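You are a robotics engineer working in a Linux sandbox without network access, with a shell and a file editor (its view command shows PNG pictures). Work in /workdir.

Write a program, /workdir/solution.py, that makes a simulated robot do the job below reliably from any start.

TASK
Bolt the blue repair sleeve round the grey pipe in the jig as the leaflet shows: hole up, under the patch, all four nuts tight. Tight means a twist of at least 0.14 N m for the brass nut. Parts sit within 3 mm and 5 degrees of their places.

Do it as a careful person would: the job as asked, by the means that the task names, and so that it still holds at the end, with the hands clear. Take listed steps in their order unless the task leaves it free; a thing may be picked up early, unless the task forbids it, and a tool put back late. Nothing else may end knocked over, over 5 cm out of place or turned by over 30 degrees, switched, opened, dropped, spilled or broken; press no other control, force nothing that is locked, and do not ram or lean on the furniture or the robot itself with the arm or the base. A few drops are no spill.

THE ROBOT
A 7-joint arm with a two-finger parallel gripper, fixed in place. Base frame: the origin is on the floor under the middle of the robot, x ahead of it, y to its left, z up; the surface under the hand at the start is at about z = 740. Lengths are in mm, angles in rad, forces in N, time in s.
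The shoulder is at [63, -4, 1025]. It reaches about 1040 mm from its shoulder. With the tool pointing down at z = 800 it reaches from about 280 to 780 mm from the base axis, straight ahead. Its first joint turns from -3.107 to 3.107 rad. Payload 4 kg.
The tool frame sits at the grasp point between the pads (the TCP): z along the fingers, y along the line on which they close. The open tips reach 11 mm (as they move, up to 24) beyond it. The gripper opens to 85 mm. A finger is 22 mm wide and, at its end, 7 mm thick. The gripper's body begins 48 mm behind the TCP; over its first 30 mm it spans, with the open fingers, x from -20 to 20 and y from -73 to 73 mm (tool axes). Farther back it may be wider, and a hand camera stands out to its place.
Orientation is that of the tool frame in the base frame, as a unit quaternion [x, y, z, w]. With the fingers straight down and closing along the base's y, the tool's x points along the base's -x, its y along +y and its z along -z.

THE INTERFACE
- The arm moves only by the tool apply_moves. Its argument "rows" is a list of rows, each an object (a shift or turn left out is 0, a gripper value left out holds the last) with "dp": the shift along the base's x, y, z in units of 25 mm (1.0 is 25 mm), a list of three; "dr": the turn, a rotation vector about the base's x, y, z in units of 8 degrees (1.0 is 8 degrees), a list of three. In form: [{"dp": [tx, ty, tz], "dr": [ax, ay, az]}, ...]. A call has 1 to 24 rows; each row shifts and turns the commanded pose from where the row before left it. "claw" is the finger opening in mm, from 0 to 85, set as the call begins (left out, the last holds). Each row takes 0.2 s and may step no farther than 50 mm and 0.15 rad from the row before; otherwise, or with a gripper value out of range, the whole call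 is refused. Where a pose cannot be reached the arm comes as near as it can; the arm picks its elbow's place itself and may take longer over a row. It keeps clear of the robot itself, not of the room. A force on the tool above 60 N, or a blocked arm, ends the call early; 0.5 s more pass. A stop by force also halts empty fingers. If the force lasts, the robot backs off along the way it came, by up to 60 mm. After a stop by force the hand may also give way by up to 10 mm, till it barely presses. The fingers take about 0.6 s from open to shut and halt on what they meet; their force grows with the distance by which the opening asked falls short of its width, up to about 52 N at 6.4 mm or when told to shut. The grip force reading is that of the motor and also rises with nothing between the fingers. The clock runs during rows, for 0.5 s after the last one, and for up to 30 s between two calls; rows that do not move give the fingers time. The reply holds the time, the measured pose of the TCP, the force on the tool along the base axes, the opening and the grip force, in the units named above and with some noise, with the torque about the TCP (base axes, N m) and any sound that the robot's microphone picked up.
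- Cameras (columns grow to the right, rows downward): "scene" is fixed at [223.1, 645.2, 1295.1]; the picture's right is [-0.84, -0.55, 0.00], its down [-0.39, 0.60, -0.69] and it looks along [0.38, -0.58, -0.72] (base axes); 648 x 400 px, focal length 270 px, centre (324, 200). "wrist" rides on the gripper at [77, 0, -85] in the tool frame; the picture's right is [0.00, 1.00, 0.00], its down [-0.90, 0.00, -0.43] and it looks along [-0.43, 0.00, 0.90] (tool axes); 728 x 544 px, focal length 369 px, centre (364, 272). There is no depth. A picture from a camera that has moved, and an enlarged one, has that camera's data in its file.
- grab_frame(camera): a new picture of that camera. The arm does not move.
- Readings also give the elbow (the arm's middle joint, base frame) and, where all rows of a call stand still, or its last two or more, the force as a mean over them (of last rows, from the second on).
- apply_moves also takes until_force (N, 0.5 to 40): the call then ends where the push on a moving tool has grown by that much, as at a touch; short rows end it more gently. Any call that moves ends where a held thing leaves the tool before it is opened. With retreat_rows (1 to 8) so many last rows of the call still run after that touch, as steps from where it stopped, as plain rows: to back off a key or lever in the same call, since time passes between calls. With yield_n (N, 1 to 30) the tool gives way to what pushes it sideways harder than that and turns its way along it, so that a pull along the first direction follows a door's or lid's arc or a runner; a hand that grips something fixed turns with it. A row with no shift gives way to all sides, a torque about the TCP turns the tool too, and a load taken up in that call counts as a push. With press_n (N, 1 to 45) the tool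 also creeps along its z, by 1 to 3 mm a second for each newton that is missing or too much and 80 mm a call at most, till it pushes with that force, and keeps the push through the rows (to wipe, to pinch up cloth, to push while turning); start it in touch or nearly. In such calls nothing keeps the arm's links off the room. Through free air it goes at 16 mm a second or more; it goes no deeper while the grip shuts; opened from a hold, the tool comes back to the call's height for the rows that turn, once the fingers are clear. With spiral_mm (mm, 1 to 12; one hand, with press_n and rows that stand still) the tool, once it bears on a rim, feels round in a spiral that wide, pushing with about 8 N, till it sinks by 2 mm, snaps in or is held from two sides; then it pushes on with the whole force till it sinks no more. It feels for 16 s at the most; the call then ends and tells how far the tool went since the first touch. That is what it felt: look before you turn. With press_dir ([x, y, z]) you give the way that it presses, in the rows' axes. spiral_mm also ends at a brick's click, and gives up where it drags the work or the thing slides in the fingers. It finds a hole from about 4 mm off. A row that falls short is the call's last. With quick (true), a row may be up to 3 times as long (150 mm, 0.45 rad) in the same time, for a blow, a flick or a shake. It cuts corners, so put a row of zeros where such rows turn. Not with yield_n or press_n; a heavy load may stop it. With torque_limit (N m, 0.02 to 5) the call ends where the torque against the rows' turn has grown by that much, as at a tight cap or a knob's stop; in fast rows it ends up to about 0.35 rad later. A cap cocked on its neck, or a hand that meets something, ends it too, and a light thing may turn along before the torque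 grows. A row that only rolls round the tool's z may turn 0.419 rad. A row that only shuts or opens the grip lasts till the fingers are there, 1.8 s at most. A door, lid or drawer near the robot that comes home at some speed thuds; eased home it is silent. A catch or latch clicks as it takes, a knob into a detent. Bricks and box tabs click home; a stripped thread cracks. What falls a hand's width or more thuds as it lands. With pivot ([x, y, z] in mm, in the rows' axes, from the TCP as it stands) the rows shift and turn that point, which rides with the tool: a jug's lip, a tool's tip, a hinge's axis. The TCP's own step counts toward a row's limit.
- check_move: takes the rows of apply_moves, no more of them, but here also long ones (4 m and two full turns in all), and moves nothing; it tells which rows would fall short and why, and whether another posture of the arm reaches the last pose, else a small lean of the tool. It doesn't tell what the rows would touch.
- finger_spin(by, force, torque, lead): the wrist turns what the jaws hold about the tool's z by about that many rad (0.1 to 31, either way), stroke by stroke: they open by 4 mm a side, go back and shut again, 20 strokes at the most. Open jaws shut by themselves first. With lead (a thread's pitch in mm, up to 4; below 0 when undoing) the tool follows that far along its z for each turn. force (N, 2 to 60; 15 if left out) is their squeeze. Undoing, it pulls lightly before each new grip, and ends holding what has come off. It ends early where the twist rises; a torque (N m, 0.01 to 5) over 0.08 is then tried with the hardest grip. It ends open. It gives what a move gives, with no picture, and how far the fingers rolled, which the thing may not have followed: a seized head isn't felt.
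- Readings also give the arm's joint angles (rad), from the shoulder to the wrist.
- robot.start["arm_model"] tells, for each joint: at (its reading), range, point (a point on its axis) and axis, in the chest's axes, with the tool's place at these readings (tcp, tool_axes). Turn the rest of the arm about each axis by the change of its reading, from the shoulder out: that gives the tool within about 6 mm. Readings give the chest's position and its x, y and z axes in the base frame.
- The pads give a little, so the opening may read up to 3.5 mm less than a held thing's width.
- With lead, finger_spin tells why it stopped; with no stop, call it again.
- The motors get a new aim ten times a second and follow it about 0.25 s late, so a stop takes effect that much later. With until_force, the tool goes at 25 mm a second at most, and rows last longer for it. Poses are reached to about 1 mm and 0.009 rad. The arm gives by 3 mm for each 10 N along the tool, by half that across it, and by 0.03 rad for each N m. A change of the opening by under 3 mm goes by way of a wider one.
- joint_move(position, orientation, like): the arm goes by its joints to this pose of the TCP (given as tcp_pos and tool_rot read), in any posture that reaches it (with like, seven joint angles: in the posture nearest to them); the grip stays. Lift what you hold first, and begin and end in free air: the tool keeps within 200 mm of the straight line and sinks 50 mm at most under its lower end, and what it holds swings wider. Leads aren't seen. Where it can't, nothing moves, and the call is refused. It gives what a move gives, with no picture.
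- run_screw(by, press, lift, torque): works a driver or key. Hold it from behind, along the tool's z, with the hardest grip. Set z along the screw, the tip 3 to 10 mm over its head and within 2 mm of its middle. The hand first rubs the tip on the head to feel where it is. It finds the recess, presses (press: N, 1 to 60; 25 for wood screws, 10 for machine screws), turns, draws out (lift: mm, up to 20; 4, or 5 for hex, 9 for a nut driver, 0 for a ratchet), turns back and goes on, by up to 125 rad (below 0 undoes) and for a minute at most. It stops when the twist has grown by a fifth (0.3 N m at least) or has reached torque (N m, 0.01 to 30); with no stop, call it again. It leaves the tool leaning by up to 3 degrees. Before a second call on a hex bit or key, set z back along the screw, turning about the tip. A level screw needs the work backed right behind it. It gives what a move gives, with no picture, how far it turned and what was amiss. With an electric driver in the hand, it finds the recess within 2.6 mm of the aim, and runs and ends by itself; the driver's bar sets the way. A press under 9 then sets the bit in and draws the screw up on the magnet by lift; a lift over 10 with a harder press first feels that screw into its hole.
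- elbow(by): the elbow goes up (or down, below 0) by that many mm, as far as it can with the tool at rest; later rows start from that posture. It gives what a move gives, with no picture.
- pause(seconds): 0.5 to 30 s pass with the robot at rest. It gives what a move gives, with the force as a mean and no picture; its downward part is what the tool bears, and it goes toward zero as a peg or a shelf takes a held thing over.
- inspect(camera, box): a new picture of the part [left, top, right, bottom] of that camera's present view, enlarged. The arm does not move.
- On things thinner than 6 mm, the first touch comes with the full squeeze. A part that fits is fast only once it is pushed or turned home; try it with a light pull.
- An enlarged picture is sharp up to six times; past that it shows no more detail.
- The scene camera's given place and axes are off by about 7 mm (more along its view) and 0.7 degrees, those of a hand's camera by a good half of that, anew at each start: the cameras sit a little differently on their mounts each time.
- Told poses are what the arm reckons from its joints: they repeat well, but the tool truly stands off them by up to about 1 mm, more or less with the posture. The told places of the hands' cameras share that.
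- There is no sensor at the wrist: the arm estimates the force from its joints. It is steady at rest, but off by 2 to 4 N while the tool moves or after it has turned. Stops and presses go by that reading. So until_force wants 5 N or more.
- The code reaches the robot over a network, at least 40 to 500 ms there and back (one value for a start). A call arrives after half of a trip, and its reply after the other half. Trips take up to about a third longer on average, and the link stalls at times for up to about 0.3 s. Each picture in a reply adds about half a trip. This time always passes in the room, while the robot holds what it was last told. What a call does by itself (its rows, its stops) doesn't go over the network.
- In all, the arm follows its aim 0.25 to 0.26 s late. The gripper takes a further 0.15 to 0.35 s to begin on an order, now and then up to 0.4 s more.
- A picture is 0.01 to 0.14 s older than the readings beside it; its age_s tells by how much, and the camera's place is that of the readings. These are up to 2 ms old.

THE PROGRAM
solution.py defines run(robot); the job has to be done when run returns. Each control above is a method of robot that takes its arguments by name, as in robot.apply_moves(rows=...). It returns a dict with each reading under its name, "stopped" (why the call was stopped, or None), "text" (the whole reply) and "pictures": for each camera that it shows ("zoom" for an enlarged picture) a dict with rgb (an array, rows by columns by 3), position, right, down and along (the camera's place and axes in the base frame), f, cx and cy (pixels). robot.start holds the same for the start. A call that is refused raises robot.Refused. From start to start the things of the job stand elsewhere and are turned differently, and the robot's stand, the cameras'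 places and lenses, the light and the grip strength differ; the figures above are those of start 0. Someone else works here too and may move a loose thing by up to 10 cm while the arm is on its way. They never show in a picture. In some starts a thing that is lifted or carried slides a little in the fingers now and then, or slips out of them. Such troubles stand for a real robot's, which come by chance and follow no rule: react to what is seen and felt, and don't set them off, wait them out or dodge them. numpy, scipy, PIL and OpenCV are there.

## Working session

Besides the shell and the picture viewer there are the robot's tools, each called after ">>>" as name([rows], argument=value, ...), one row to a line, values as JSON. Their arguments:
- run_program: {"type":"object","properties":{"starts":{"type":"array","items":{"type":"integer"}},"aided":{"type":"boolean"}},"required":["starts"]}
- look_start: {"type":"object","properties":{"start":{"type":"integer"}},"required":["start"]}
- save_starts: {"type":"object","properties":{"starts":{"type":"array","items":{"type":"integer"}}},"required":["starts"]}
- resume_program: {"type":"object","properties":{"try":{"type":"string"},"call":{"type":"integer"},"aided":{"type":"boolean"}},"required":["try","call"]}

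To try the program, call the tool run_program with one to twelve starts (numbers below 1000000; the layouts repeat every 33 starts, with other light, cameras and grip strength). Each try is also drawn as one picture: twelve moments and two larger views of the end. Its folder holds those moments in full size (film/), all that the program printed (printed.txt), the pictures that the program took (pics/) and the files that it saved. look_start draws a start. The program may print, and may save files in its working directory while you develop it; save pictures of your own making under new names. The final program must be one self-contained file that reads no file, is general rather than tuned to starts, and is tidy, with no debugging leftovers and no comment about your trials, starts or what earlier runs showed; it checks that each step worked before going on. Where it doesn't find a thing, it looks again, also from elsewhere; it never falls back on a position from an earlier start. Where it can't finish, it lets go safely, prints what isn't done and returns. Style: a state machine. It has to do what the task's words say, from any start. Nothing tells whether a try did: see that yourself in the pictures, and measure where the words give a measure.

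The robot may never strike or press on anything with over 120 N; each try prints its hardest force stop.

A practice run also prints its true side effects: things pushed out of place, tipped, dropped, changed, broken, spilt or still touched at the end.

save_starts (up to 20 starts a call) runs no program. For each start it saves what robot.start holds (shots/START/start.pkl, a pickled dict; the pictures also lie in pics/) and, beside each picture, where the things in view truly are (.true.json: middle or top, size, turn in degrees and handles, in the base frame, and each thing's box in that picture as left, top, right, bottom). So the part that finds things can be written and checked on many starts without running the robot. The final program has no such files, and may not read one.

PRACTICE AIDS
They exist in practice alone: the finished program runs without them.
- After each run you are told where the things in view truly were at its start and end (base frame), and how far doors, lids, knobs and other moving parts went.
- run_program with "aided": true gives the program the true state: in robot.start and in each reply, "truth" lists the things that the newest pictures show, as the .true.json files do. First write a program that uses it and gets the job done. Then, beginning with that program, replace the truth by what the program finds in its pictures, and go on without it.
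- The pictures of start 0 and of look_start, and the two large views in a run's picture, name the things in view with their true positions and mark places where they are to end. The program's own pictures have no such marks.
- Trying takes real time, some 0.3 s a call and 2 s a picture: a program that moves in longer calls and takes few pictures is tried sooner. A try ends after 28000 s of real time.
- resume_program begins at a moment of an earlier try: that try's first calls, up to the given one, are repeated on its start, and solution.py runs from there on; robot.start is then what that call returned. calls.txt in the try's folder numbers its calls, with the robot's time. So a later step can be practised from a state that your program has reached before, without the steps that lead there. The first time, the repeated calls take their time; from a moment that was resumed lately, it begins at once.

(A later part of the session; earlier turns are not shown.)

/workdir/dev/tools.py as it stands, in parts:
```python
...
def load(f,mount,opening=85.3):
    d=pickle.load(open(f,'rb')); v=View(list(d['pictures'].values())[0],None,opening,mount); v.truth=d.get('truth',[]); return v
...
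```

```bash
cd /workdir && cat src/h_job.py
```

```text
# ---------------------------------------------------------------- the job

PITCH = 1.25
THREAD = STUD_TOP - AXIS_HEIGHT - BOSS_TOP - WASHER_HEIGHT
SNUG, TIGHT = 0.06, 0.25
PATIENCE = 12

# By how many degrees a part may be tipped when it is put aside, best first: for small parts, and for the others.
TIPS = [(0, 180), (-30, 30, -150, 150), (-90, 90)], [(0,), (0, -30, 30), (-90, 90), (180,)]


def turned(place, step):
    """The pose turned about its z by every multiple of `step` degrees."""
    return [place @ turn(yaw * DEG * Z) for yaw in range(0, 360, step)]


def unroll(name, grip):
    """The turn that sets a part under the fingers that hold it: the pipe may be put down at any roll."""
    return turn(np.arctan2(-grip.hold[1, 2], -grip.hold[2, 2]) * X * (name == "pipe"))


class Job:
    """The state machine: each state is a method that does one step, checks it and gives the next state."""

    def __init__(self, robot):
        self.arm = Arm(robot)
        self.bench = Bench(self.arm)
        self.hand = Hand(self.bench)
        self.mishaps = (Trouble, robot.Refused)
        self.troubles = Counter()
        self.untried = list(NUTS)
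        self.trued = 0.0

    def run(self):
        state = self.survey
        while state:
            try:
                state = state()
            except self.mishaps as trouble:
                print(f"{state.__name__}: {trouble}")
                self.troubles[self.at_work()] += 4 if isinstance(trouble, Stuck) else 1
                state = self.recover if self.troubles[self.at_work()] < PATIENCE else self.give_up

    # ---- what is done and what is left

    def seat(self, name):
        """The pose of a part in the finished sleeve."""
        if name == "lower shell":
            return self.bench.places["jig"] @ shift(z=PLATE_TOP)
        lower = self.bench.places["lower shell"]
        axis = flat(*lower[:2, 3], self.bench.level + PLATE_TOP + AXIS_HEIGHT, yaw_of(lower))
        if name in PARTS:
            return axis
        return axis @ shift(*STUDS[int(name[-1]) - 1], BOSS_TOP + WASHER_HEIGHT * (name in NUTS) + standing(name))

    def seated(self, name):
        if name not in self.bench.places:
            return False
        off = inverse(self.seat(name)) @ self.bench.places[name]
        if name not in PARTS:
            return np.linalg.norm(off[:2, 3]) < 5 and abs(off[2, 3]) < 2.2
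        return np.linalg.norm(off[:3, 3]) < 2.5 and max(angle_between(off[:3, 2], Z), abs(off[1, 0])) < 3.5 * DEG

    def left(self):
        """The parts that are still to be fitted, in their order."""
        return list(dropwhile(self.seated, PARTS + WASHERS + NUTS))

    def at_work(self):
        return (*self.left(), *self.untried, None)[0]

    # ---- plans

    def seating(self, name):
        """A plan that takes a part to its seat; a washer may go on tilted, where the arm reaches no farther."""
        def goals(grip):
            for seat in turned(self.seat(name), 180 if name in PARTS else 15):
                if name in WASHERS and grip.press:
                    seat = self.arm.within_reach(seat @ grip.hold, seat[:3, 3]) @ inverse(grip.hold)
                yield seat @ unroll(name, grip)

        return self.hand.plan(name, goals, grips_of(kind_of(name)))

    def parking(self, name):
        """A plan that puts a part aside, out of the way or to be gripped anew, and as near upright as it can."""
        def goals(grip):
            for tip, axis in product(tips, (X, Y) if name == "patch" else (X,)):
                stance = resting(name, tip * DEG * axis) @ unroll(name, grip)
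                if (stance @ grip.hold)[2, 2] < -0.5:
                    fall = max(1 - lowest(hand_at(stance @ grip.hold, grip.width)), 0)
                    if fall < (1 if abs(tip) == 90 else 12):
                        yield from filter(self.hand.fresh, spots @ raised(stance, fall - standing(name)))

        bench, kind = self.bench, kind_of(name)
        grips = [grip._replace(drop=0, cost=grip.cost + 70 * np.sum(lean_of(bench.places[name] @ grip.hold) ** 2))
                 for grip in grips_of(kind) + grips_of(kind, makeshift=True)]
        places = bench.bare_places(name)[:5]
        if name == "pipe" and "pipe rest" in bench.places:
            places = [bench.places["pipe rest"] @ shift(x, 0, REST_HEIGHT) for x in (-20, 20)] + places
        for tips, place in product(TIPS[name in PARTS], places):
            spots = turned(place, 180 if name in PARTS and tips == (0,) else 15)
            plan = self.hand.plan(name, goals, grips)
            if plan:
                return plan
        return None

    def rolling(self, seat, wanted):
        """A plan that rolls the seated pipe by as much of the wanted angle as one grip allows."""
        ends = [grip for grip in grips_of("pipe") if abs(grip.hold[0, 2]) < 0.01
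                and grip.hold[0, 3] * grip.hold[0, 0] < -40]
        for step in np.unique(np.minimum(abs(wanted), np.arange(80, 0, -10) * DEG))[::-1] * np.sign(wanted):
            grips = [grip._replace(cost=grip.cost + 10 * angle_between((turn(step * X) @ grip.hold)[:3, 2], -Z))
                     for grip in ends]
            plan = self.hand.plan("pipe", lambda grip: [seat @ turn(step * X)], grips)
            if plan:
                return plan
        return None

    def spinning(self, name, places):
        """A plan that holds a nut as squarely as it can at one of the places."""
        return self.hand.plan(name, lambda grip: places, [it._replace(cost=5 * it.cost) for it in grips_of("nut")])

    # ---- steps that several states share

    def install(self, name):
        """Puts a part in its seat, by way of a bare place if no one grip serves for both taking and seating it."""
        for _ in range(6):
            self.bench.find(name)
            if self.seated(name):
                return
            self.hand.transfer(name, lambda: self.seating(name) or self.parking(name), self.hand.put)
        raise Trouble(f"the {name} is not in its seat")

    def over_pipe(self, *alongs):
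        """Looks down on the seated pipe; gives its seat, and how to read its wall at each of those ways along it."""
        def lookout(seat):
            return arm.within_reach(seat @ pointing(0, place=(-48, 0, 75)))

        arm, bench = self.arm, self.bench
        seat = min(turned(self.seat("pipe"), 180), key=lambda seat: abs(arm.roll(lookout(seat))))
        others, stretches = bench.around("pipe", seat), []
        bench.travel(lookout(seat), 60)
        if not bench.confirm("pipe", seat, leeway(SHAPES["pipe"], 3)):
            raise Trouble("the pipe is not in its seat")
        for along in alongs:
            view = arm.look(apply(seat @ shift(along), list(product((-14, 14), (-14, 14), (0, 14)))))
            pipe = fit(SHAPES["pipe"], bench.places["pipe"], [view], (0, 1, 0.1, 0, 0, 0.005), others)[1]
            stretches.append((pipe @ shift(along), view, others))
        return seat, stretches

    def start_nut(self, name):
        """Brings a nut onto its stud, unless it is there, and leaves the fingers round it."""
        bench, hand, top = self.bench, self.hand, raised(self.seat(name), THREAD)

        def on_stud():
            return sideways(bench.places[name], top) < 4 and bench.places[name][2, 3] < top[2, 3] + 1

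        def planner():
            if on_stud():
                return self.spinning(name, [bench.places[name]])
            return self.spinning(name, turned(top, 15)) or self.parking(name)

        for _ in range(6):
            goal = hand.reach_for(name, planner)
            if on_stud():
                return
            hand.take(name)
            hand.put(goal)
            if distance(goal, top) < 1 and abs(bench.in_hand[0, 3]) < 1.5 and abs(bench.in_hand[2, 2]) > 0.99:
                bench.note(name, self.arm.tool @ bench.in_hand)
                bench.held = None
                return
            hand.release(goal)
        raise Trouble(f"the {name} cannot be brought to its stud")

    def screw(self, name, torque):
        """Turns a nut down onto its washer, until it takes that torque."""
        self.start_nut(name)
        arm, bench = self.arm, self.bench
        for _ in range(6):
            reply = arm.call("finger_spin", by=31, force=20, lead=PITCH, torque=torque)
            turns = reply["fingers rolled"] / (2 * np.pi)
            height = max(bench.places[name][2, 3] - PITCH * turns, self.seat(name)[2, 3])
            tips = apply(arm.tool, tip_reach(self.hand.grip.width) * Z)
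            if not bench.confirm(name, flat(*tips[:2], height, heading_of(arm.tool)), (3, 3, 3, 0, 0, 0.5)):
                raise Trouble(f"the {name} is not on its stud")
            if "twist" in (reply["stopped"] or ""):
                if not self.seated(name):
                    raise Trouble(f"the {name} binds above its washer")
                self.hand.let_go()
                return
            arm.move(shift(*(bench.places[name][:3, 3] - 2.5 * Z - tips)) @ arm.aim)
        raise Trouble(f"the {name} does not come tight")

    # ---- the states

    def survey(self):
        self.bench.home()
        self.bench.survey(70 + 4 * sum(self.troubles.values()) % 50)
        return self.clear_jig

    def clear_jig(self):
        """Puts aside the parts that lie on the jig or the lower shell too early; a stray patch would hide the hole."""
        bench, space = self.bench, Shape()
        space.box((-78, 78), (-45, 45), (PLATE_TOP, 80), 0)
        for name in reversed(PARTS):
            if name in bench.missing:
                bench.find(name)
        needed = [(space, bench.places["jig"]), (SHAPES["lower shell"], raised(bench.find("lower shell"), 8))]
        early = [name for k, name in enumerate(self.left()) if name in bench.places and (k or name == "patch")]
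        for name in sorted(set(early) & set(PARTS), key=lambda name: -bench.places[name][2, 3]):
            if clearance([(shape_of(name), bench.places[name])], needed, 1) < 0:
                self.hand.transfer(name, lambda: self.parking(name), self.hand.put)
        return self.lower_shell

    def lower_shell(self):
        self.install("lower shell")
        return self.pipe

    def pipe(self):
        self.install("pipe")
        return self.patch if self.seated("patch") else self.hole_up

    def hole_up(self):
        """Rolls the pipe, always the same way, until the hole shows, and then until it is on top."""
        for _ in range(18):
            seat, [stretch] = self.over_pipe(0)
            roll = hole_roll(*stretch)
            if roll is not None and abs(roll) < 2.5 * DEG and distance(self.bench.places["pipe"], seat) < 2:
                return self.patch
            wanted = -np.pi * np.sign(seat[1, 0]) if roll is None else -roll
            self.hand.transfer("pipe", lambda: self.rolling(seat, wanted), self.hand.twist)
        raise Stuck("the hole does not come up")

    def patch(self):
        self.install("patch")
        self.bench.verify("lower shell", self.bench.places["lower shell"], leeway(SHAPES["lower shell"], 1))
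        return self.upper_shell if self.seated("lower shell") else self.clear_jig

    def upper_shell(self):
        self.install("upper shell")
        return self.washers

    def washers(self):
        for name in WASHERS:
            self.install(name)
        return self.nuts

    def nuts(self):
        for name in NUTS:
            if not self.seated(name):
                self.screw(name, SNUG)
        return self.tighten

    def tighten(self):
        """Tightens the nuts, crosswise."""
        while self.untried:
            self.screw(self.untried[0], TIGHT)
            self.untried.pop(0)
        return self.true_up

    def true_up(self):
        """Turning the nuts can roll the pipe a little; its seam tells how far the hidden hole is from the top."""
        for _ in range(3):
            seat, stretches = self.over_pipe(-41, 41)
            roll = seam_roll(stretches) or 0.0
            wanted = np.clip(self.trued - roll, -10 * DEG, 10 * DEG) - self.trued
            if abs(wanted) < 3.2 * DEG and distance(self.bench.places["pipe"], seat) < 2:
                break
            self.hand.transfer("pipe", lambda: self.rolling(seat, wanted), self.hand.twist)
            self.trued += wanted
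        return self.finish

    def finish(self):
        """Sees from all round that the bolted sleeve still sits in the jig, which leaves the hand high over it."""
        self.bench.doubt("upper shell")
        self.install("upper shell")
        print("The sleeve is bolted on.")

    def recover(self):
        """Empties the hand, and doubts the part at work and the loose one under it, which it may have knocked."""
        name = self.at_work()
        self.hand.empty()
        if self.bench.chart is None:
            return self.survey
        if self.arm.joints[5] < 0:
            self.bench.home()
        self.bench.doubt(name)
        if name not in PARTS:
            return self.washers
        if name in PARTS[1:] and sideways(self.bench.find(name), self.seat(name)) > 50:
            self.bench.doubt(PARTS[PARTS.index(name) - 1])
        return self.clear_jig

    def give_up(self):
        for _ in range(3):
            with suppress(*self.mishaps):
                self.hand.empty()
                break
        print("Not done:", ", ".join([f"fitting the {name}" for name in self.left()]
                                     + [f"tightening the {name}" for name in self.untried]) or "the last checks")


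def run(robot):
    Job(robot).run()
```

```bash
cd /workdir && ls runs | tail -70 | tr '\n' ' '; df -h /workdir | tail -1
```

```text
010_start53 011_start66 011_start68 011_start69 011_start74 011_start75 011_start76 011_start78 011_start82 011_start83 011_start84 012_start101 012_start102 012_start107 012_start108 012_start109 012_start111 012_start113 012_start116 012_start117 012_start99 013_start132 013_start133 013_start134 013_start138 013_start141 013_start144 013_start146 013_start148 014_start165 014_start166 014_start168 014_start170 014_start172 014_start176 014_start178 014_start180 014_start184 014_start185 015_start198 015_start200 015_start201 015_start203 015_start205 015_start206 015_start208 015_start211 015_start216 015_start218 016_start231 016_start234 016_start236 016_start239 016_start242 016_start244 016_start247 016_start248 016_start249 016_start251 017_start248 018_start264 018_start265 018_start267 018_start269 018_start272 018_start273 018_start275 018_start277 018_start281 018_start284 # notes (dev only)
/dev/vda        252G  9.6G   72G  12% /
```

```bash
cd /workdir && cat src/e_grips.py src/g_hand.py
```

```text
# ---------------------------------------------------------------- ways to grip the parts

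# A pinch, in the part's frame: the tool's heading (at 0 the fingers close along y), the middle between the finger
# tips, the width there, how far the tool may lean about the closing line, and how unwelcome the pinch is.
# The tips go `press` deeper than planned, down to what the part lies on; they let it go `drop` over its seat (below 0
# they press it home). The middle is `over` from their lower corner, they lean about a point `pivot` up the fingers,
# and `rolls` turn the pinch about x.
Pinch = namedtuple("Pinch", "heading tips width lean cost press drop over pivot rolls", defaults=(0, 0, 11, 4, (0,)))
PINCHES = {
    "lower shell": [*(Pinch(90, (0, y, 8), 59.6, 30, abs(y) / 4) for y in (0, -20, 20, -29, 29)),
                    *(Pinch(0, (x, 0, 25), 69, 30, 14) for x in (-17, 17))],
    "upper shell": [Pinch(0, (0, 0, 10), 76.3, 4, 0), Pinch(90, (0, 0, 14.7), 60, 20, 12),
                    *(Pinch(90, (0, y, 2), 60, 20, 10) for y in (-30.5, 30.5)),
                    *(Pinch(0, (x, 0, 10), 80.6, 30, 14) for x in (-17, 17))],
    "pipe": [Pinch(0, (x, 0, -5), 26.8, 20, cost, rolls=range(-45, 46, 5))
             for out, cost in ((53, 0), (48, 1), (59, 1), (65, 3), (0, 0), (24, 1)) for x in {-out, out}],
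    "patch": [Pinch(90, (0, 0, 12), 56, 6, 0, drop=2), Pinch(90, (0, 0, 3.5), 56, 50, 10, pivot=20),
              *(Pinch(0, (x, 0, 3), 32, 30, 14 + abs(x) / 2, press=2, pivot=20) for x in (0, -4, 4, -9, 9, -16, 16))],
    "washer": [*(Pinch(heading, (0, 0, -3.5), 18.7, 12, 0, drop=3) for heading in range(0, 180, 15)),
               *(Pinch(heading, (0, 0, 0.8), 18.7, 0, 42 - 2 * over, press=4.5, drop=2, over=over)
                 for heading in range(0, 180, 15) for over in (11, 6.5))],
    "nut": [Pinch(heading, (0, 0, -2.5), 13, 6, 0, drop=-3) for heading in (0, 60, 120)]}

# Pinches that will not seat a part, but get it out of a tight spot or tip it upright.
MAKESHIFTS = {
    "lower shell": [*(Pinch(90, (0, y, z), 59.6, 70, 40, rolls=(roll,))
                      for y in (-29, 29) for z, roll in ((8, 0), (-29, 180))),
                    *(Pinch(0, (x, 0, 25), 69, 60, 50, pivot=12) for x in (-17, 17))],
    "upper shell": [*(Pinch(90, (0, y, z), 60, 70, 40, rolls=(roll,))
                      for y in (-30.5, 30.5) for z, roll in ((-5, 0), (-13, 180))),
                    *(Pinch(0, (x, 0, 1), 82.5, 60, 50) for x in (-17, 17))],
    "pipe": [Pinch(0, (x, 0, -2.5), 26.8, 30, 30 + abs(x) / 4, rolls=range(-30, 31, 5)) for x in (0, -40, 40, -80, 80)],
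    "patch": [*(Pinch(0, (x, 0, z), 32.5, 70, 32 + abs(x), rolls=(roll,))
                for x in (-8, 8, -20, 20, -30, 30) for z, roll in ((-7, 0), (-9, 180))),
              *(Pinch(90, (0, 0, 8), 56, 50, 71 - over, over=over, rolls=range(-90, 91, 30)) for over in (11, 4)),
              *(Pinch(90, (0, y, -10), 56, 70, 60, rolls=(180,)) for y in (-14, 14))],
    "washer": [Pinch(heading, (0, 0, z), 18.7, lean, 50, press=press, over=over, pivot=0)
               for heading in range(0, 180, 15)
               for z, lean, press, over in ((0.8, 55, 4.5, 2.5), (-8, 60, 2, 11), (-13, 50, 2, 19))],
    "nut": [*(Pinch(heading, (0, 0, z), 15 if heading % 60 else 13, 45, 35 + 4 * z + heading % 60, press=2, over=over)
              for heading, z, over in product(range(0, 180, 30), (-4, -1, 2), (3, 11, 19))),
            *(Pinch(heading, (0, 0, z), width, lean, cost + 4 * z, press=2, over=over, rolls=(-90, 90))
              for heading, width, lean, cost in ((90, 15, 55, 25), (0, 10, 30, 60))
              for z, over in product((-5.5, -1.5), (4, 8, 12, 18)))]}

# A grip: the tool's pose in the part's frame, and the opening with which the fingers go round the part.
Grip = namedtuple("Grip", "hold width opening cost press drop makeshift")


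@lru_cache(maxsize=None)
def grips_of(kind, makeshift=False):
    """Every pinch, from both sides and at every lean; leaning fingers keep their lower corner at its height."""
    grips = []
    for pinch in (MAKESHIFTS if makeshift else PINCHES)[kind]:
        leans = [lean for lean in (0, 2, 4, 6, 9, 12, 16, *range(20, 71, 5)) if lean <= pinch.lean]
        for flip, side, lean, roll, room in product((0, 180), SIDES, leans, pinch.rolls, (8, 4.5)):
            over = pinch.over * np.cos(lean * DEG) - pinch.pivot * np.sin(lean * DEG)
            tips = (turn(roll * DEG * X) @ pointing((pinch.heading + flip) * DEG, place=pinch.tips)
                    @ shift(-side * over) @ turn(side * lean * DEG * Y) @ shift(side * 11))
            end_unseen = apply(inverse(tips), SHAPES[kind].wire)[:, 0].max() > 85
            cost = pinch.cost + 2 * lean + abs(wrap(roll, 180)) / 3 + 2 * (8 - room) + 6 * end_unseen
            grips.append(Grip(tips @ shift(z=-tip_reach(pinch.width)), pinch.width,
                              min(pinch.width + room, FULLY_OPEN), cost, pinch.press, pinch.drop, makeshift))
    return grips


# ---------------------------------------------------------------- picking and placing

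APPROACH = 55.0

# How far over its seat a part is clear of all that stands round it.
RISE = {"lower shell": 12, "pipe": 18, "patch": 31, "upper shell": 35, "washer": 14, "nut": 5}


class Hand:
    """Takes parts and puts them down."""

    def __init__(self, bench):
        self.bench, self.arm = bench, bench.arm
        self.grip = None
        self.origin = None
        self.blocked = []
        self.tipped = []

    @property
    def gripping(self):
        return self.arm.reading["gripper_force"] > 6 and self.arm.opening > 1.5

    def failures(self, tool):
        """How often the fingers have been in vain at about that pose."""
        return sum(distance(tool, bad) < 14 and abs(tool[:3, 1] @ bad[:3, 1]) > 0.95 for bad in self.blocked)

    def fresh(self, goal):
        """Whether no tipped part has been set down at about that pose before, which would mean going in circles."""
        return not any(distance(goal, old) < 30 and np.linalg.norm(turn_between(goal, old)) < 1 for old in self.tipped)

    def room(self, tool, opening, others):
        """The room that the hand has at a pose and on its way to it, up to 3 mm; below 0 if it cannot be there."""
        if -tool[2, 2] < np.cos(57 * DEG) or not self.arm.reaches(tool):
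            return -1.0
        room = 3.0 if lowest(hand_at(tool, opening)) > self.bench.level else -1.0
        way = [(tool @ shift(z=-back), opening) for back in (0, 15, 35)]
        way += [(raised(tool @ shift(z=-APPROACH), up), min(opening + 20, FULLY_OPEN)) for up in (0, 45)]
        for stage in way:
            if room > 0:
                room = clearance(hand_at(*stage), others, room)
        return room

    def plan(self, name, goals, grips):
        """The best of the grips on a part, and the one of goals(grip) to take it to; None if no grip will do."""
        arm, place, others = self.arm, self.bench.places[name], self.bench.others(name)
        roll, rooms, options, tried = arm.roll(), {}, [], set()

        def room(tool, opening):
            key = (*tool.round(2).flat, opening)
            if key not in rooms:
                rooms[key] = self.room(tool, opening, others)
            return rooms[key]

        for grip in grips:
            tool = place @ grip.hold
            if tool[2, 2] > -0.5:
                continue
            cost = grip.cost + abs(arm.roll(tool) - roll) + 30 * self.failures(tool)
            options += [(cost + extra, needed, grip, tool) for needed, extra in ((3.0, 0), (1.5, 10), (0.4, 30))]
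        for _, needed, grip, tool in sorted(options, key=score_of):
            if room(tool, grip.opening) >= needed and id(grip) not in tried:
                tried.add(id(grip))
                if self.room(tool, grip.opening, [(shape_of(name), place)]) < 0.4:
                    continue
                for goal in sorted(goals(grip), key=lambda goal: abs(arm.roll(goal @ grip.hold) - arm.roll(tool))):
                    if room(raised(goal, max(grip.drop, 0)) @ grip.hold, grip.opening) > 0.2:
                        return grip, goal
        return None

    def rake(self, name):
        """Draws a part out of a tight spot, pressing on its top with the shut fingers; tells whether they got at it."""
        def gap(way, up, limit):
            return clearance([(shape, shift(*way + up * Z) @ place)], others, limit)

        arm, bench, random = self.arm, self.bench, np.random.default_rng(len(self.blocked))
        shape, place, others = shape_of(name), bench.places[name], bench.others(name)
        points = apply(place, shape.wire)
        top = points[points[:, 2] > points[:, 2].max() - (8 if name in PARTS else 1.5)]
        ways = np.array([apply(turn(yaw * DEG * Z), 22 * X) for yaw in range(0, 360, 15)])
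        free = np.cumprod([[gap(share * way, 2, 1) > 0 for share in (0.3, 0.6, 1)] for way in ways], axis=1).sum(1)
        ways = list(ways[free == free.max()])
        ways.sort(key=lambda way: way @ unit(place[:3, 3] - arm.shoulder) / 4 - gap(way, 12, 12) - gap(way, 30, 30))
        for daring in np.linspace(0, 3, 1500).clip(0, 1):
            way = ways[int(len(ways) * daring * random.random() ** 3)]
            spot = top.mean(0) + daring * (random.choice(top) - top.mean(0))
            x, y, *lean = daring * random.uniform(-1, 1, 5) * [8.5, 4, 0.12, 0.12, 0]
            tool = pointing(random.uniform(-np.pi, np.pi), lean, spot) @ shift(x, y, -tip_reach(0))
            tool = arm.within_reach(shift(*-way) @ arm.within_reach(shift(*way) @ tool, spot + way), spot)
            if not self.failures(tool) and all(self.room(shift(*k * way) @ tool, 0, others) > 0.3 for k in (0, 1)):
                self.blocked.append(tool)
                bench.travel(arm.within_reach(tool @ shift(z=-APPROACH)), 0)
                arm.feel(tool @ shift(z=4), 6)
                arm.move(*(shift(*k * way - 3 * Z) @ arm.tool for k in (0, 1)), step=4)
                self.let_go()
                bench.doubt(name, shift(*way) @ place, place)
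                return True
        return False

    def reach_for(self, name, planner):
        """Brings the open fingers round a part, by a plan that is made anew after each look; gives the goal."""
        arm, bench = self.arm, self.bench
        seen = False
        for _ in range(8):
            place, plan = bench.find(name), planner()
            misses = sum(distance(place, tool) < 40 for tool in self.blocked)
            if (plan is None or plan[0].makeshift and misses % 3 == 2) and self.rake(name):
                continue
            if plan is None:
                raise Stuck(f"no grip on the {name} is free")
            self.grip, goal = plan
            tool = place @ self.grip.hold
            above = arm.within_reach(tool @ shift(z=-APPROACH))
            if seen and distance(arm.aim, above) < 15 and np.linalg.norm(turn_between(arm.aim, above)) < 0.3:
                arm.fly([above, arm.within_reach(tool @ shift(z=10 - APPROACH))], claw=self.grip.opening)
                arm.feel(raised(tool, -self.grip.press), 10)
                if distance(arm.tool, tool) > 2.5 + self.grip.press / 2:
                    self.blocked.append(tool)
                    raise Trouble(f"the fingers met something on their way to the {name}")
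                return goal
            bench.travel(above, min(self.grip.opening + 20, FULLY_OPEN))
            seen = bench.confirm(name, place, leeway(shape_of(name), 4, 0.15 + 4 * np.hypot(*place[:2, 2])))
            seen = seen or bench.hidden(name, place)
            if not seen:
                bench.doubt(name)
        raise Trouble(f"the {name} is not where it was seen")

    def check_hold(self):
        """Looks how the part sits in the fingers, as it may have slid; gives its pose."""
        bench, name = self.bench, self.bench.held
        if not self.gripping:
            raise Trouble(f"the {name} has left the fingers")
        shape, view = shape_of(name), bench.close_up(name, self.arm.tool @ bench.in_hand)
        guess, tips = view.hand @ bench.in_hand, view.hand @ shift(z=tip_reach(self.arm.opening) - 4)
        others = bench.around(name, guess)
        score, place = fit(shape, guess, [view], (1, 1, 0.05, 0.003, 0.003, 0.02), others, tips)
        for spread in ((3, 1, 3, 0.02, 0.1, 0.05), (10, 1, 8, 0.02, 0.4, 0.05)):
            slid = recognise(shape, guess, [view], spread, others, tips, rounds=7)
            if min(slid[0], agreement(shape, [place, slid[1]], [view], others)[1]) > score + 0.08:
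                score, place = slid
        if score < sure(name) - 0.08:
            if self.grip.makeshift or bench.hidden(name, guess):
                return guess
            raise Trouble(f"the {name} does not sit well in the fingers")
        bench.in_hand = inverse(view.hand) @ place
        return place

    def take(self, name):
        """Closes the fingers, which brings the part midway between them."""
        arm, bench = self.arm, self.bench
        arm.claw(self.grip.width - 8)
        if not -4 < arm.opening - self.grip.width < 1.5:
            self.blocked.append(arm.tool)
            raise Trouble(f"the fingers did not close on the {name}")
        self.origin = bench.places[name]
        before = inverse(arm.tool) @ self.origin
        bench.held, bench.in_hand = name, shift(y=-(before @ self.grip.hold)[1, 3]) @ before
        bench.pegged.pop(name, None)

    def tool_for(self, place, height):
        """The tool pose that holds the part that high over a place."""
        return raised(place, height) @ inverse(self.bench.in_hand)

    def lift(self):
        """Lifts the part straight up, or out of a tight spot the way that the fingers came."""
        back = self.arm.within_reach(raised(self.arm.aim @ shift(z=-30), 2))
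        self.arm.move(back if self.grip.makeshift else raised(self.arm.aim, 16), step=8)

    def carry(self, goal):
        """Brings the held part well over the goal, and gives the height from which it is to be lowered with care."""
        height = max(RISE[kind_of(self.bench.held)], self.grip.drop + 5)
        self.bench.travel(self.arm.within_reach(self.tool_for(goal, height + 16)))
        return height

    def put(self, goal):
        """Carries the held part to the goal and lowers it; if it catches, tries again a little to each side."""
        arm, bench, name = self.arm, self.bench, self.bench.held
        self.lift()
        self.check_hold()
        height = self.carry(goal)
        if name not in PARTS and sideways(goal, bench.places["jig"]) < 40:
            goal = bench.onto_stud(goal)
        for aside in ((0, 0), (0, 0), (1.3, 0), (-1.3, 0), (0, 1.3), (0, -1.3)):
            self.check_hold()
            arm.move(arm.within_reach(self.tool_for(shift(*aside) @ goal, height)), step=6)
            arm.feel(self.tool_for(shift(*aside) @ goal, self.grip.drop), 8)
            if self.grip.makeshift:
                return
            part = self.check_hold()
            over = part[2, 3] - goal[2, 3]
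            if sideways(part, goal) < (1.4 if name in NUTS else 2.5) and over < 2 + max(self.grip.drop, 0):
                return
            arm.fly([raised(arm.aim, max(height - over, 5))], step=8)
        raise Trouble(f"the {name} does not go down into its place")

    def twist(self, goal):
        """Turns the held part where it lies; for a long turn it is lifted a little."""
        twist = turn_between(goal, self.arm.aim @ self.bench.in_hand)
        angle = np.linalg.norm(twist)
        stages = [about(goal[:3, 3], share * twist) @ goal for share in np.linspace(1, 0, 3 + int(angle / 0.13))]
        self.arm.move(*(self.tool_for(stage, 8 * ramp(angle, 12 * DEG, 30 * DEG)) for stage in stages),
                      step=8, torque_limit=1.5)
        self.arm.feel(self.tool_for(goal, 0), 8)

    def let_go(self):
        """Opens the fingers and backs them out."""
        arm, bench = self.arm, self.bench
        if bench.held:
            bench.note(bench.held, arm.tool @ bench.in_hand)
        bench.held = None
        if self.gripping:
            arm.claw(max(arm.opening + 4.5, self.grip.opening))
        if arm.aim[2, 3] < bench.level + 150:
            arm.fly([arm.within_reach(arm.aim @ shift(z=-back)) for back in (20, APPROACH)], step=15)

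    def release(self, goal):
        """Lets the part go and sees where it stays; one that is set down tipped may topple."""
        bench, name = self.bench, self.bench.held
        self.let_go()
        place = upright(name, goal)
        if place[2, 2] > 0.99:
            bench.verify(name, place, leeway(shape_of(name), 3, 0.3, 1.5 if name == "patch" else 0.2))
        else:
            self.tipped.append(goal)
            bench.doubt(name)

    def transfer(self, name, planner, mover):
        goal = self.reach_for(name, planner)
        self.take(name)
        mover(goal)
        self.release(goal)

    def empty(self):
        """After trouble: sets down what the fingers still hold, where it came from or else where it is."""
        arm, bench, name = self.arm, self.bench, self.bench.held
        origin, self.origin = self.origin, None
        if name and not self.gripping:
            bench.doubt(name, bench.places[name], arm.tool)
            bench.held = None
            arm.claw(self.grip.opening)
        elif name and origin is not None:
            if sideways(arm.tool @ bench.in_hand, origin) > 4:
                self.lift()
                self.carry(raised(origin, 10))
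            arm.feel(raised(arm.aim, origin[2, 3] - (arm.aim @ bench.in_hand)[2, 3] - 2), 8)
        elif name:
            arm.feel(raised(arm.aim, bench.level - arm.aim[2, 3]), 8)
        self.let_go()
```

```bash
cd /workdir && cat src/d_arm.py && cat dev/t_wide.py
```

```text
# ---------------------------------------------------------------- the arm

MOST_BEND = 1.95


class Trouble(Exception):
    """A step did not work."""


class Stuck(Trouble):
    """A step did not work, and is not likely to the next time."""


def pointing(heading, lean=(0, 0, 0), place=(0, 0, 0)):
    """A tool pose: fingers down and the camera toward the heading, then turned by the rotation vector `lean`."""
    return shift(*place) @ turn(lean) @ turn(heading * Z) @ turn(np.pi * X)


def lean_of(tool):
    return swing(-Z, tool[:3, 2])


def heading_of(tool):
    return yaw_of(turn(-lean_of(tool)) @ tool)


class Arm:
    """Moves the tool, and takes the wrist camera's pictures. Poses are those that the pictures go by."""

    def __init__(self, robot):
        self.robot = robot
        self.reading = robot.start
        self.mount = Mount()
        self.bias = np.zeros(3)
        self.aim = self.tool
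        model = robot.start["arm_model"]
        column, shoulder, _, elbow, _, wrist, _ = np.array(model["point"])
        self.shoulder = np.add(robot.start["chest position"], [*column[:2], shoulder[2]])
        links = np.diff([shoulder, elbow, wrist, model["tcp"]], axis=0)
        self.upper_arm, self.forearm, self.hand = np.linalg.norm(links, axis=1)

    @property
    def tool(self):
        return pose(Rotation.from_quat(self.reading["tool_rot"]).as_matrix(), self.reading["tcp_pos"] + self.bias)

    @property
    def opening(self):
        return float(np.clip(self.reading["gripper_width"], 0, 86))

    @property
    def joints(self):
        return self.reading["joint angles"]

    def register(self, views):
        """Learns, from views in two headings, how the camera's told poses go with the tool's."""
        slopes = np.vstack([np.c_[np.eye(3), view.told_tool[:3, :3]] for view in views])
        offsets = np.concatenate([(view.hand - view.told_tool)[:3, 3] for view in views])
        in_room, on_tool = np.linalg.lstsq(slopes, offsets, rcond=0.2)[0].reshape(2, 3)
        self.bias, self.aim = self.bias + in_room, shift(*in_room) @ self.aim
        self.mount.told = self.mount.pose = shift(*on_tool) @ self.mount.told

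    def to_wrist(self, tool):
        return tool[:3, 3] - self.hand * tool[:3, 2] - self.shoulder

    def wrist(self, tool):
        """The angles of the last three joints at a pose, with the elbow up."""
        way = self.to_wrist(tool)
        span, hinge = np.linalg.norm(way), unit(np.cross(Z, way))
        bend = np.arccos(min((span ** 2 + self.forearm ** 2 - self.upper_arm ** 2) / (2 * span * self.forearm), 1))
        forearm = unit(apply(turn(bend * hinge), way))
        axes = np.array([np.cross(hinge, forearm), hinge, forearm]) @ tool[:3, :3]
        return np.arctan2(axes[1, 2], axes[0, 2]), np.arccos(axes[2, 2]), np.arctan2(axes[2, 1], axes[2, 0])

    def roll(self, tool=None):
        """The angle of the last joint at a pose, or at the present one."""
        if tool is None:
            return self.joints[6] + wrap(self.roll(self.aim) - self.joints[6])
        return self.wrist(tool)[2]

    def spans(self, tool, spare=9.0):
        return np.linalg.norm(self.to_wrist(tool)) < self.upper_arm + self.forearm - spare

    def reaches(self, tool):
        """Whether the arm gets there with some way to spare, and with its wrist so bent that it cannot flip over."""
        way, (twist, bend, roll) = self.to_wrist(tool), self.wrist(tool)
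        return (self.spans(tool, 8) and self.spans(raised(tool, 20), 5) and np.hypot(*way[:2]) > 250
                and abs(twist) < 1.3 and 0.35 < bend < MOST_BEND and abs(roll) < 162 * DEG)

    def within_reach(self, tool, pivot=None):
        """The pose, leant toward the robot about the pivot as far as it takes to reach it."""
        pivot = tool[:3, 3] if pivot is None else pivot
        axis = unit(np.cross(pivot - self.shoulder, Z))
        leant = (about(pivot, lean * DEG * axis) @ tool for lean in range(50))
        return next((it for it in leant if self.spans(it) and self.wrist(it)[1] < MOST_BEND), tool)

    def viewpoint(self, target, roll, away):
        """The tool pose that shows the target, clear of the fingers, from that far away."""
        tool = pointing(roll + np.arctan2(*(target - self.shoulder)[1::-1]))
        sight = self.mount.pose[:3, 3] + away * apply(turn(-15 * DEG * Y), Z)
        return self.within_reach(shift(*(target - apply(tool, sight))) @ tool, target)

    def call(self, control, **arguments):
        """Runs a control that moves the arm its own way."""
        self.reading = getattr(self.robot, control)(**arguments)
        self.aim = self.tool
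        return self.reading

    def follow(self, poses, step=40.0, rest=0, **options):
        """Goes straight from pose to pose, `step` mm a row at most; tells whether nothing stopped it."""
        rows, last = [], self.aim
        for target in poses:
            way, twist = target[:3, 3] - last[:3, 3], turn_between(last, target)
            count = int(max(np.linalg.norm(way) / step, np.linalg.norm(twist) / 0.14)) + 1
            rows += [{"dp": (way / count / 25).tolist(), "dr": (twist / count / (8 * DEG)).tolist()}] * count
            last = target
        rows += [{}] * rest
        for first in range(0, len(rows), 24):
            self.call("apply_moves", rows=rows[first:first + 24], **options)
            if self.reading["stopped"] or "out of reach" in self.reading["text"]:
                return False
        self.aim = last
        return True

    def move(self, *poses, **options):
        if not self.follow(poses, **options):
            raise Trouble(f"the arm stopped ({self.reading['stopped'] or 'out of reach'})")

    def claw(self, opening):
        self.follow([], rest=3, claw=float(np.clip(opening, 0, FULLY_OPEN)))

    def look(self, points=None, margin=8.0):
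        """A picture; with points, the part round them enlarged."""
        if points is None:
            picture = self.robot.grab_frame(camera="wrist")["pictures"]["wrist"]
        else:
            whole = self.robot.start["pictures"]["wrist"]
            size = np.array(whole["rgb"].shape[1::-1])
            seen = apply(inverse(self.tool @ self.mount.pose), points)
            depth = np.maximum(seen[:, 2:], 30)
            pixels = np.vstack([(seen[:, :2] + s * margin) / depth for s in SIDES]) * whole["f"] + size / 2
            half = size * np.clip((np.ptp(pixels, axis=0) / size).max(), 1 / 6, 1) / 2
            middle = np.clip((pixels.min(0) + pixels.max(0)) / 2, half, size - half)
            box = np.r_[middle - half, middle + half].round().astype(int).tolist()
            picture = self.robot.inspect(camera="wrist", box=box)["pictures"]["zoom"]
        return View(picture, self.tool, self.opening, self.mount)

    def sweep(self, target, height, step):
        """The poses of a way to above the target, no lower than the height, with the last joint within its range."""
        ends = [np.r_[T[:2, 3], max(T[2, 3], height), lean_of(T), roll]
                for T, roll in ((self.aim, self.roll()), (target, self.roll(target)))]
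        change = ends[1] - ends[0]
        rows = np.linspace(*ends, int(max(np.linalg.norm(change[:3]) / step, np.linalg.norm(change[3:]) / 0.13)) + 2)
        return [self.within_reach(pointing(roll - self.roll(pointing(0, lean, place)), lean, place))
                for place, lean, roll in zip(rows[:, :3], rows[:, 3:6], rows[:, 6])]

    def fly(self, poses, **options):
        """A move through free air; at its end the elbow is up, and the aim is drawn toward the measured pose."""
        self.move(*poses, rest=1, **options)
        if abs(self.joints[2]) > 0.5:
            aim = self.aim
            self.call("elbow", by=200)
            self.move(aim, rest=1)
        way, twist = (self.tool - self.aim)[:3, 3], turn_between(self.aim, self.tool)
        self.aim = shift(*0.3 * way) @ about(self.aim[:3, 3], 0.3 * twist) @ self.aim

    def feel(self, target, force):
        """Goes slowly to the target, or until something is in the way."""
        self.follow([target], step=5, until_force=force)
# wide searches of recorded runs, redone offline
from replay import *
import re
for d in sys.argv[1:]:
    L=open(f'/workdir/runs/{d}/log.txt').read().split('\n'); seen=set()
    for i,l in enumerate(L):
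        m=re.match(r'DETECT (patch|lower shell|upper shell) ',l)
        ns=[int(x.split()[0][1:]) for x in L[:i] if re.match(r'\s+#\d+ (inspect|grab)',x)][-3:]
        if m and ns[-1]>70 and 'inspect' in [x for x in L[:i] if x.startswith('  #')][-1]:
            name=m.group(1); key=name+l.split('truth')[-1][:18]
            if key in seen: continue
            seen.add(key); r,job,b=replay(d,ns[0]); vs=[r.view(n) for n in ns]; b.places.pop(name,None)
            spots=[p[:2,3] for p in b.missing.get(name,[])] or [vs[1].hand[:2,3]]; t=time.time()
            f=sorted(detect_large(name,vs,b.level,spots,130,b.around(name)),key=score_of)[::-1]
            tr=[t for v in vs for t in v.truth if NAMES.get(t['name'])==name][:1]
            print(d[-3:],ns[-1],name,l.split(']')[0].split('[')[1][:10],'->',*[f'{s:.2f} d={np.linalg.norm(apply(P,SHAPES[name].bounds[0])-tr[0]["centre"]):.0f} t{angle_between(P[:3,2],Z)/DEG:.0f};' for s,P in f[:3] if tr],[x['tilt'] for x in tr],round(time.time()-t),'s',flush=True)
```

```bash
cd /workdir && cat src/f_bench.py; python3 - <<'E'
import json,glob,numpy as np
for s in range(21):
    fs=sorted(glob.glob(f'shots/{s}/pics/*scene*.true.json'))
    if not fs: continue
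    t=json.load(open(fs[0]))
    t=t if isinstance(t,list) else t.get('things',t)
    for it in t:
        if 'jig' in it['name']:
            p=it.get('middle') or it.get('top') or it.get('position')
            print(s,it['name'],p,round(float(np.hypot(p[0]-63,p[1]+4))))
E
```

```text
# ---------------------------------------------------------------- what is where

FAINT, LIKELY, SURE, CLEAR = 0.1, 0.25, 0.42, 0.55
WORKSPACE = [(340, -40), (820, 720)]


def sure(name):
    """The score at which a thing is taken to be there; the grey pipe hardly stands out from the bench."""
    return SURE - 0.06 * (name == "pipe")


class Bench:
    """Knows where things are, by looking at them, and takes the hand past them."""

    def __init__(self, arm):
        self.arm = arm
        self.level = 740.0
        self.places = {}
        self.first_places = {}
        self.missing = {}
        self.pegged = {}
        self.vain_searches = 0
        self.chart = None
        self.held = None
        self.in_hand = None

    def others(self, *names):
        return [(shape_of(name), place) for name, place in self.places.items() if name not in (*names, self.held)]

    def around(self, name, place=None):
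        """The bench and the other things, or those of them that are near enough to a place to hide some of it."""
        things = self.others(name, "backdrop")
        return [(BENCH, shift(z=self.level))] + [it for it in things if place is None or distance(place, it[1]) < 220]

    def note(self, name, place):
        """Notes a thing's place; what is on the pegs goes with them, and the backdrop stays behind every thing."""
        self.places[name] = upright(name, place)
        self.missing.pop(name, None)
        if name == "peg board":
            self.places.update({piece: place @ on_board for piece, on_board in self.pegged.items()})
        while "backdrop" in self.places and self.gap(name, "backdrop", 4) < 4:
            backdrop, along = self.places["backdrop"], wrap(yaw_of(place) - np.pi / 2, np.pi)
            if name == "pipe" and abs(along) < 15 * DEG:
                backdrop = about(place[:3, 3], (along - yaw_of(backdrop)) * Z) @ backdrop
            self.places["backdrop"] = backdrop @ shift(1)

    def gap(self, name, other, limit):
        return clearance(*([(shape_of(it), self.places[it])] for it in (name, other)), limit)

    def doubt(self, name, *whereabouts):
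        """Forgets where a thing is; it will be sought at its last place, or at and between the given ones."""
        if name in self.places:
            last = self.places.pop(name)
            self.missing[name] = whereabouts or [last]

    def travel(self, target, opening=None):
        """Takes the hand to the target: high when it is empty, slowly and not far up when it carries a part."""
        def clear(tool):
            load = [(shape_of(self.held), tool @ self.in_hand)] if self.held else []
            hand = hand_at(tool, max(opening or 0, self.arm.opening))
            return lowest(load) > self.level + 28 and clearance(hand + load, self.others(), 14) >= 14

        for height in range(60 if self.held else 150, 300, 10):
            way = self.arm.sweep(target, self.level + height, 26 if self.held else 38)
            if all(map(clear, way)):
                break
        steps = int(distance(way[-1], target) / (12 if self.held else 25)) + 1
        way += [raised(target, height) for height in np.linspace(way[-1][2, 3] - target[2, 3], 0, steps + 1)[1:]]
        self.arm.fly(map(self.arm.within_reach, way), **({} if opening is None else {"claw": float(opening)}))

    def home(self):
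        """Goes up, and then by the joints to the usual posture, over the near corner of the bench."""
        arm = self.arm
        start = arm.viewpoint(np.array([490, 60, self.level]), 70 * DEG, 380)
        arm.follow([raised(arm.aim, max(start[2, 3] - arm.aim[2, 3], 0))])
        arm.call("joint_move", position=start[:3, 3].tolist(), like=[0.1, 0.5, 0, 1.4, 0, 1.3, 1.2],
                 orientation=Rotation.from_matrix(start[:3, :3]).as_quat().tolist())

    def view(self, spot, roll, away, points=None):
        self.travel(self.arm.viewpoint(np.array(spot, float), roll * DEG, away), FULLY_OPEN)
        return self.arm.look(points)

    def sides(self):
        """Three rolls of the hand for looks from all round, the nearest first; others after each vain search."""
        return np.array([120, 0, -120]) * (1 if self.arm.roll() > 0 else -1) + wrap(35 * self.vain_searches, 105)

    def look_round(self, points):
        away = np.clip(1.1 * np.ptp(points, axis=0).max(), 250, 380)
        return [self.view((points.min(0) + points.max(0)) / 2, roll, away, points) for roll in self.sides()]

    def scan(self, roll):
        """Pictures of all the bench within reach, out along its near side and back along its far side."""
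        near = [self.view((490, y, self.level), roll, 380) for y in (60, 250, 440, 630)]
        return near + [self.view((680, y, self.level), roll - 170, 380) for y in (600, 430, 260, 90)]

    def detect(self, name, views, spots=WORKSPACE, margin=0, least=LIKELY):
        """The poses, best first, at which the views show the thing within the margin of the box round the spots."""
        detector = detect_large if name in FACES else detect_fallen
        found = detector(kind_of(name), views, self.level, spots, margin, self.around(name))
        poses = []
        for score, place in sorted(found, key=score_of, reverse=True):
            beyond = np.abs(place[:2, 3] - np.clip(place[:2, 3], *WORKSPACE)).max()
            if score > least and beyond < 60 and all(distance(place, other) > 6 for other in poses):
                poses.append(place)
        return poses

    def survey(self, roll):
        """Finds the jig, calibrates the camera on it, and notes what else the pictures show."""
        self.places, self.pegged = {}, {}
        views = self.scan(roll)
        self.arm.register(views)
        self.arm.mount.balance(views)
        views += self.settle_jig(views)
        for name in ("peg board", "wrench", "pipe rest"):
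            for place in self.detect(name, views)[:1]:
                self.note(name, place)
        for name in ("lower shell", "upper shell", "pipe", "patch"):
            any(self.examine(name, place) for place in self.detect(name, views)[:3])
        self.find("pipe")
        self.read_pegs(views)
        jig = self.places["jig"]
        back = max(apply(place, shape.wire)[:, 0].max() for shape, place in self.others("wrench"))
        self.places["backdrop"] = shift(max(jig[0, 3] + 120, back + 15), jig[1, 3], self.level)
        self.first_places = {name: place for name, place in self.places.items() if name in PARTS}
        self.chart = Chart(views, self.level, [place[:3, 3] for _, place in self.others("backdrop")], 60)

    def settle_jig(self, views):
        """Notes the jig and the bench's level; gives the close views that this took."""
        for jig in self.detect("jig", views, least=FAINT)[:1]:
            jig = calibrate(jig, best_views(SHAPES["jig"], jig, views, 4))
            pocket, close = apply(jig, list(product((-37, 37), (-29, 29), [14]))), []
            for roll in self.sides():
                close += [self.view(jig[:3, 3] + 15 * Z, roll, 235), self.arm.look(pocket)]
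            jig = calibrate(jig, close)
            if agreement(SHAPES["jig"], [jig], close)[0] > LIKELY:
                self.level, self.places["jig"] = jig[2, 3], jig
                return close[::2]
        raise Trouble("the jig is not to be seen")

    def read_pegs(self, views):
        """Notes which row of pegs bears the washers, and which the nuts."""
        board = self.find("peg board")
        near = best_views(SHAPES["peg board"], board, views, 4)

        def row(names, side):
            return {name: flat(x, 20 * side, PEG_SHOULDER + standing(name), np.pi / 2) for name, x in zip(names, PEGS)}

        def washers_in(side):
            return sum(agreement(SHAPES["washer"], [board @ peg], near)[0] for peg in row(WASHERS, side).values())

        side = max(SIDES, key=washers_in)
        self.pegged = {**row(WASHERS, side), **row(NUTS, -side)}
        self.note("peg board", board)

    def close_up(self, name, place):
        return self.arm.look(apply(place, shape_of(name).wire))

    def confirm(self, name, guess, spread):
        """Whether a close look from here shows the thing near the guess; if so, its place is noted."""
        views, others = [self.close_up(name, guess)], self.around(name, guess)
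        score, place = credit(kind_of(name), recognise(shape_of(name), guess, views, spread, others), views, others)
        if score > sure(name):
            self.note(name, place)
        return score > sure(name)

    def verify(self, name, guess, spread):
        """Confirms a thing, or else finds out where it is."""
        if not self.confirm(name, guess, spread):
            self.doubt(name)
            self.find(name)

    def hidden(self, name, place):
        """Whether other things would hide much of a thing at that place from here."""
        eye = (self.arm.tool @ self.arm.mount.pose)[:3, 3]
        return np.mean(sight(eye, apply(place, shape_of(name).wire), self.around(name, place)) < 1) > 0.4

    def examine(self, name, guess, looks=3):
        """Confirms a thing with close looks from three sides, which also tell its height and how it lies.

        If the pictures cut some of it off, it is looked at anew.
        """
        kind, shape, others = kind_of(name), shape_of(name), self.around(name, guess)
        views = self.look_round(apply(guess, shape.wire))
        across, up = (7, 9) if name in PARTS else (7, 0.2) if name in FACES else (4, 4)
        found = [credit(kind, locate(shape, guess, views, others, across, up), views, others)]
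        if score_of(found[0]) < CLEAR and kind == "pipe":
            found.append(detect_pipe(kind, guess, views, others))
        elif score_of(found[0]) < CLEAR and kind in STANCES:
            found += detect_fallen(kind, views, self.level, [guess[:3, 3]], 15, others)
            found += [detect_tumbled(kind, guess, views, others)] if name in PARTS else []
            closer = recognise(shape, max(found, key=score_of)[1], views, leeway(shape, 3, 3, 3), others, rounds=8)
            found.append(credit(kind, (closer[0] - 0.03, closer[1]), views, others))
        score, place = max(found, key=score_of)
        if score > sure(name):
            shown = np.mean([view.in_frame(view.project(apply(place, shape.sketch))) for view in views])
            if shown < 0.9 and looks > 1:
                return self.examine(name, place, looks - 1)
            self.note(name, place)
        return score > sure(name)

    def onto_stud(self, goal):
        """A goal on a stud, shifted to where that stud shows from here: the sleeve has play in its pocket."""
        stud = shift(*goal[:2, 3], self.level + PLATE_TOP)
        view = self.arm.look(apply(stud, [STUD_TOP * Z]))
        others = self.around("lower shell", goal) + [(shape_of(self.held), view.hand @ self.in_hand)]
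        spread = np.array([2.5, 2.5, 0, 0, 0, 0])
        score, place = fit(STUD, home_in(STUD, stud, [view], spread, others), [view], spread / 3, others)
        return shift(*(place - stud)[:2, 3]) @ goal if score > SURE else goal

    def find(self, name):
        """The place of a thing; if that is not known, it is sought where it was last, round there, and all over."""
        if name in self.places:
            return self.places[name]
        if name in self.pegged:
            self.doubt("peg board")
            self.find("peg board")
            if distance(self.places[name], self.missing[name][0]) > 3:
                return self.places[name]
            del self.places[name], self.pegged[name]
        for guess in self.guesses(name):
            if self.examine(name, guess):
                return self.places[name]
        self.vain_searches += 1
        raise Stuck(f"the {name} is not to be found")

    def guesses(self, name):
        """Yields ever more far-fetched places for a missing thing, taking new pictures as needed."""
        def search(spots, margin, least):
            corners = [(*spot + s * margin * way, self.level + 10) for spot, s, way in product(spots, SIDES, np.eye(2))]
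            return self.detect(name, self.look_round(np.array(corners)), spots, margin, least)[:3]

        def as_before(place):
            turned = whereabouts and abs(wrap(yaw_of(place) - yaw_of(whereabouts[0]))) > np.pi / 2
            return place @ turn(np.pi * Z) if turned else place

        whereabouts = self.missing.get(name, [])
        spots = [place[:2, 3] for place in whereabouts]
        yield from whereabouts[:1]
        if name in FACES:
            yield from map(as_before, search(spots, 130, FAINT) if spots else [])
            yield from map(as_before, self.detect(name, self.scan(40), least=FAINT)[:3])
        else:
            way = np.linspace(spots[0], spots[-1], 5)
            squares = np.unique(np.clip(way[1] + list(product(range(-260, 261, 130), repeat=2)), *WORKSPACE), axis=0)
            for square in sorted(squares, key=lambda spot: np.linalg.norm(way - spot, axis=1).mean())[:13]:
                yield from search([square], 75, SURE - 0.1)

    def bare_places(self, name):
        """Poses in which a part would lie on bare bench, with room round it and within easy reach."""
        length, width = 2 * shape_of(name).bounds[1][:2] + 30
        points = self.chart.points[..., :2]
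        bare = self.chart.mean(bareness) * (points[..., 0] < self.places["backdrop"][0, 3])
        for part, place in self.first_places.items():
            if part == name or sideways(self.places.get(part, place), place) > 90:
                bare[np.linalg.norm(points - place[:2, 3], axis=2) < 45] = 0.9
        awkward = ramp(np.abs(np.linalg.norm(points - self.arm.shoulder[:2], axis=2) - 520), 70, 270)

        def merit(yaw):
            return self.chart.under(bare, length, width, yaw) - awkward / 2

        peaks = self.chart.peaks(merit, np.arange(0, 180, 15) * DEG, 40, (25, 25, 50 * DEG))
        places = [raised(peak, standing(name)) for peak in peaks]
        return [place for place in places if clearance([(shape_of(name), place)], self.others(name), 6) >= 6]
```

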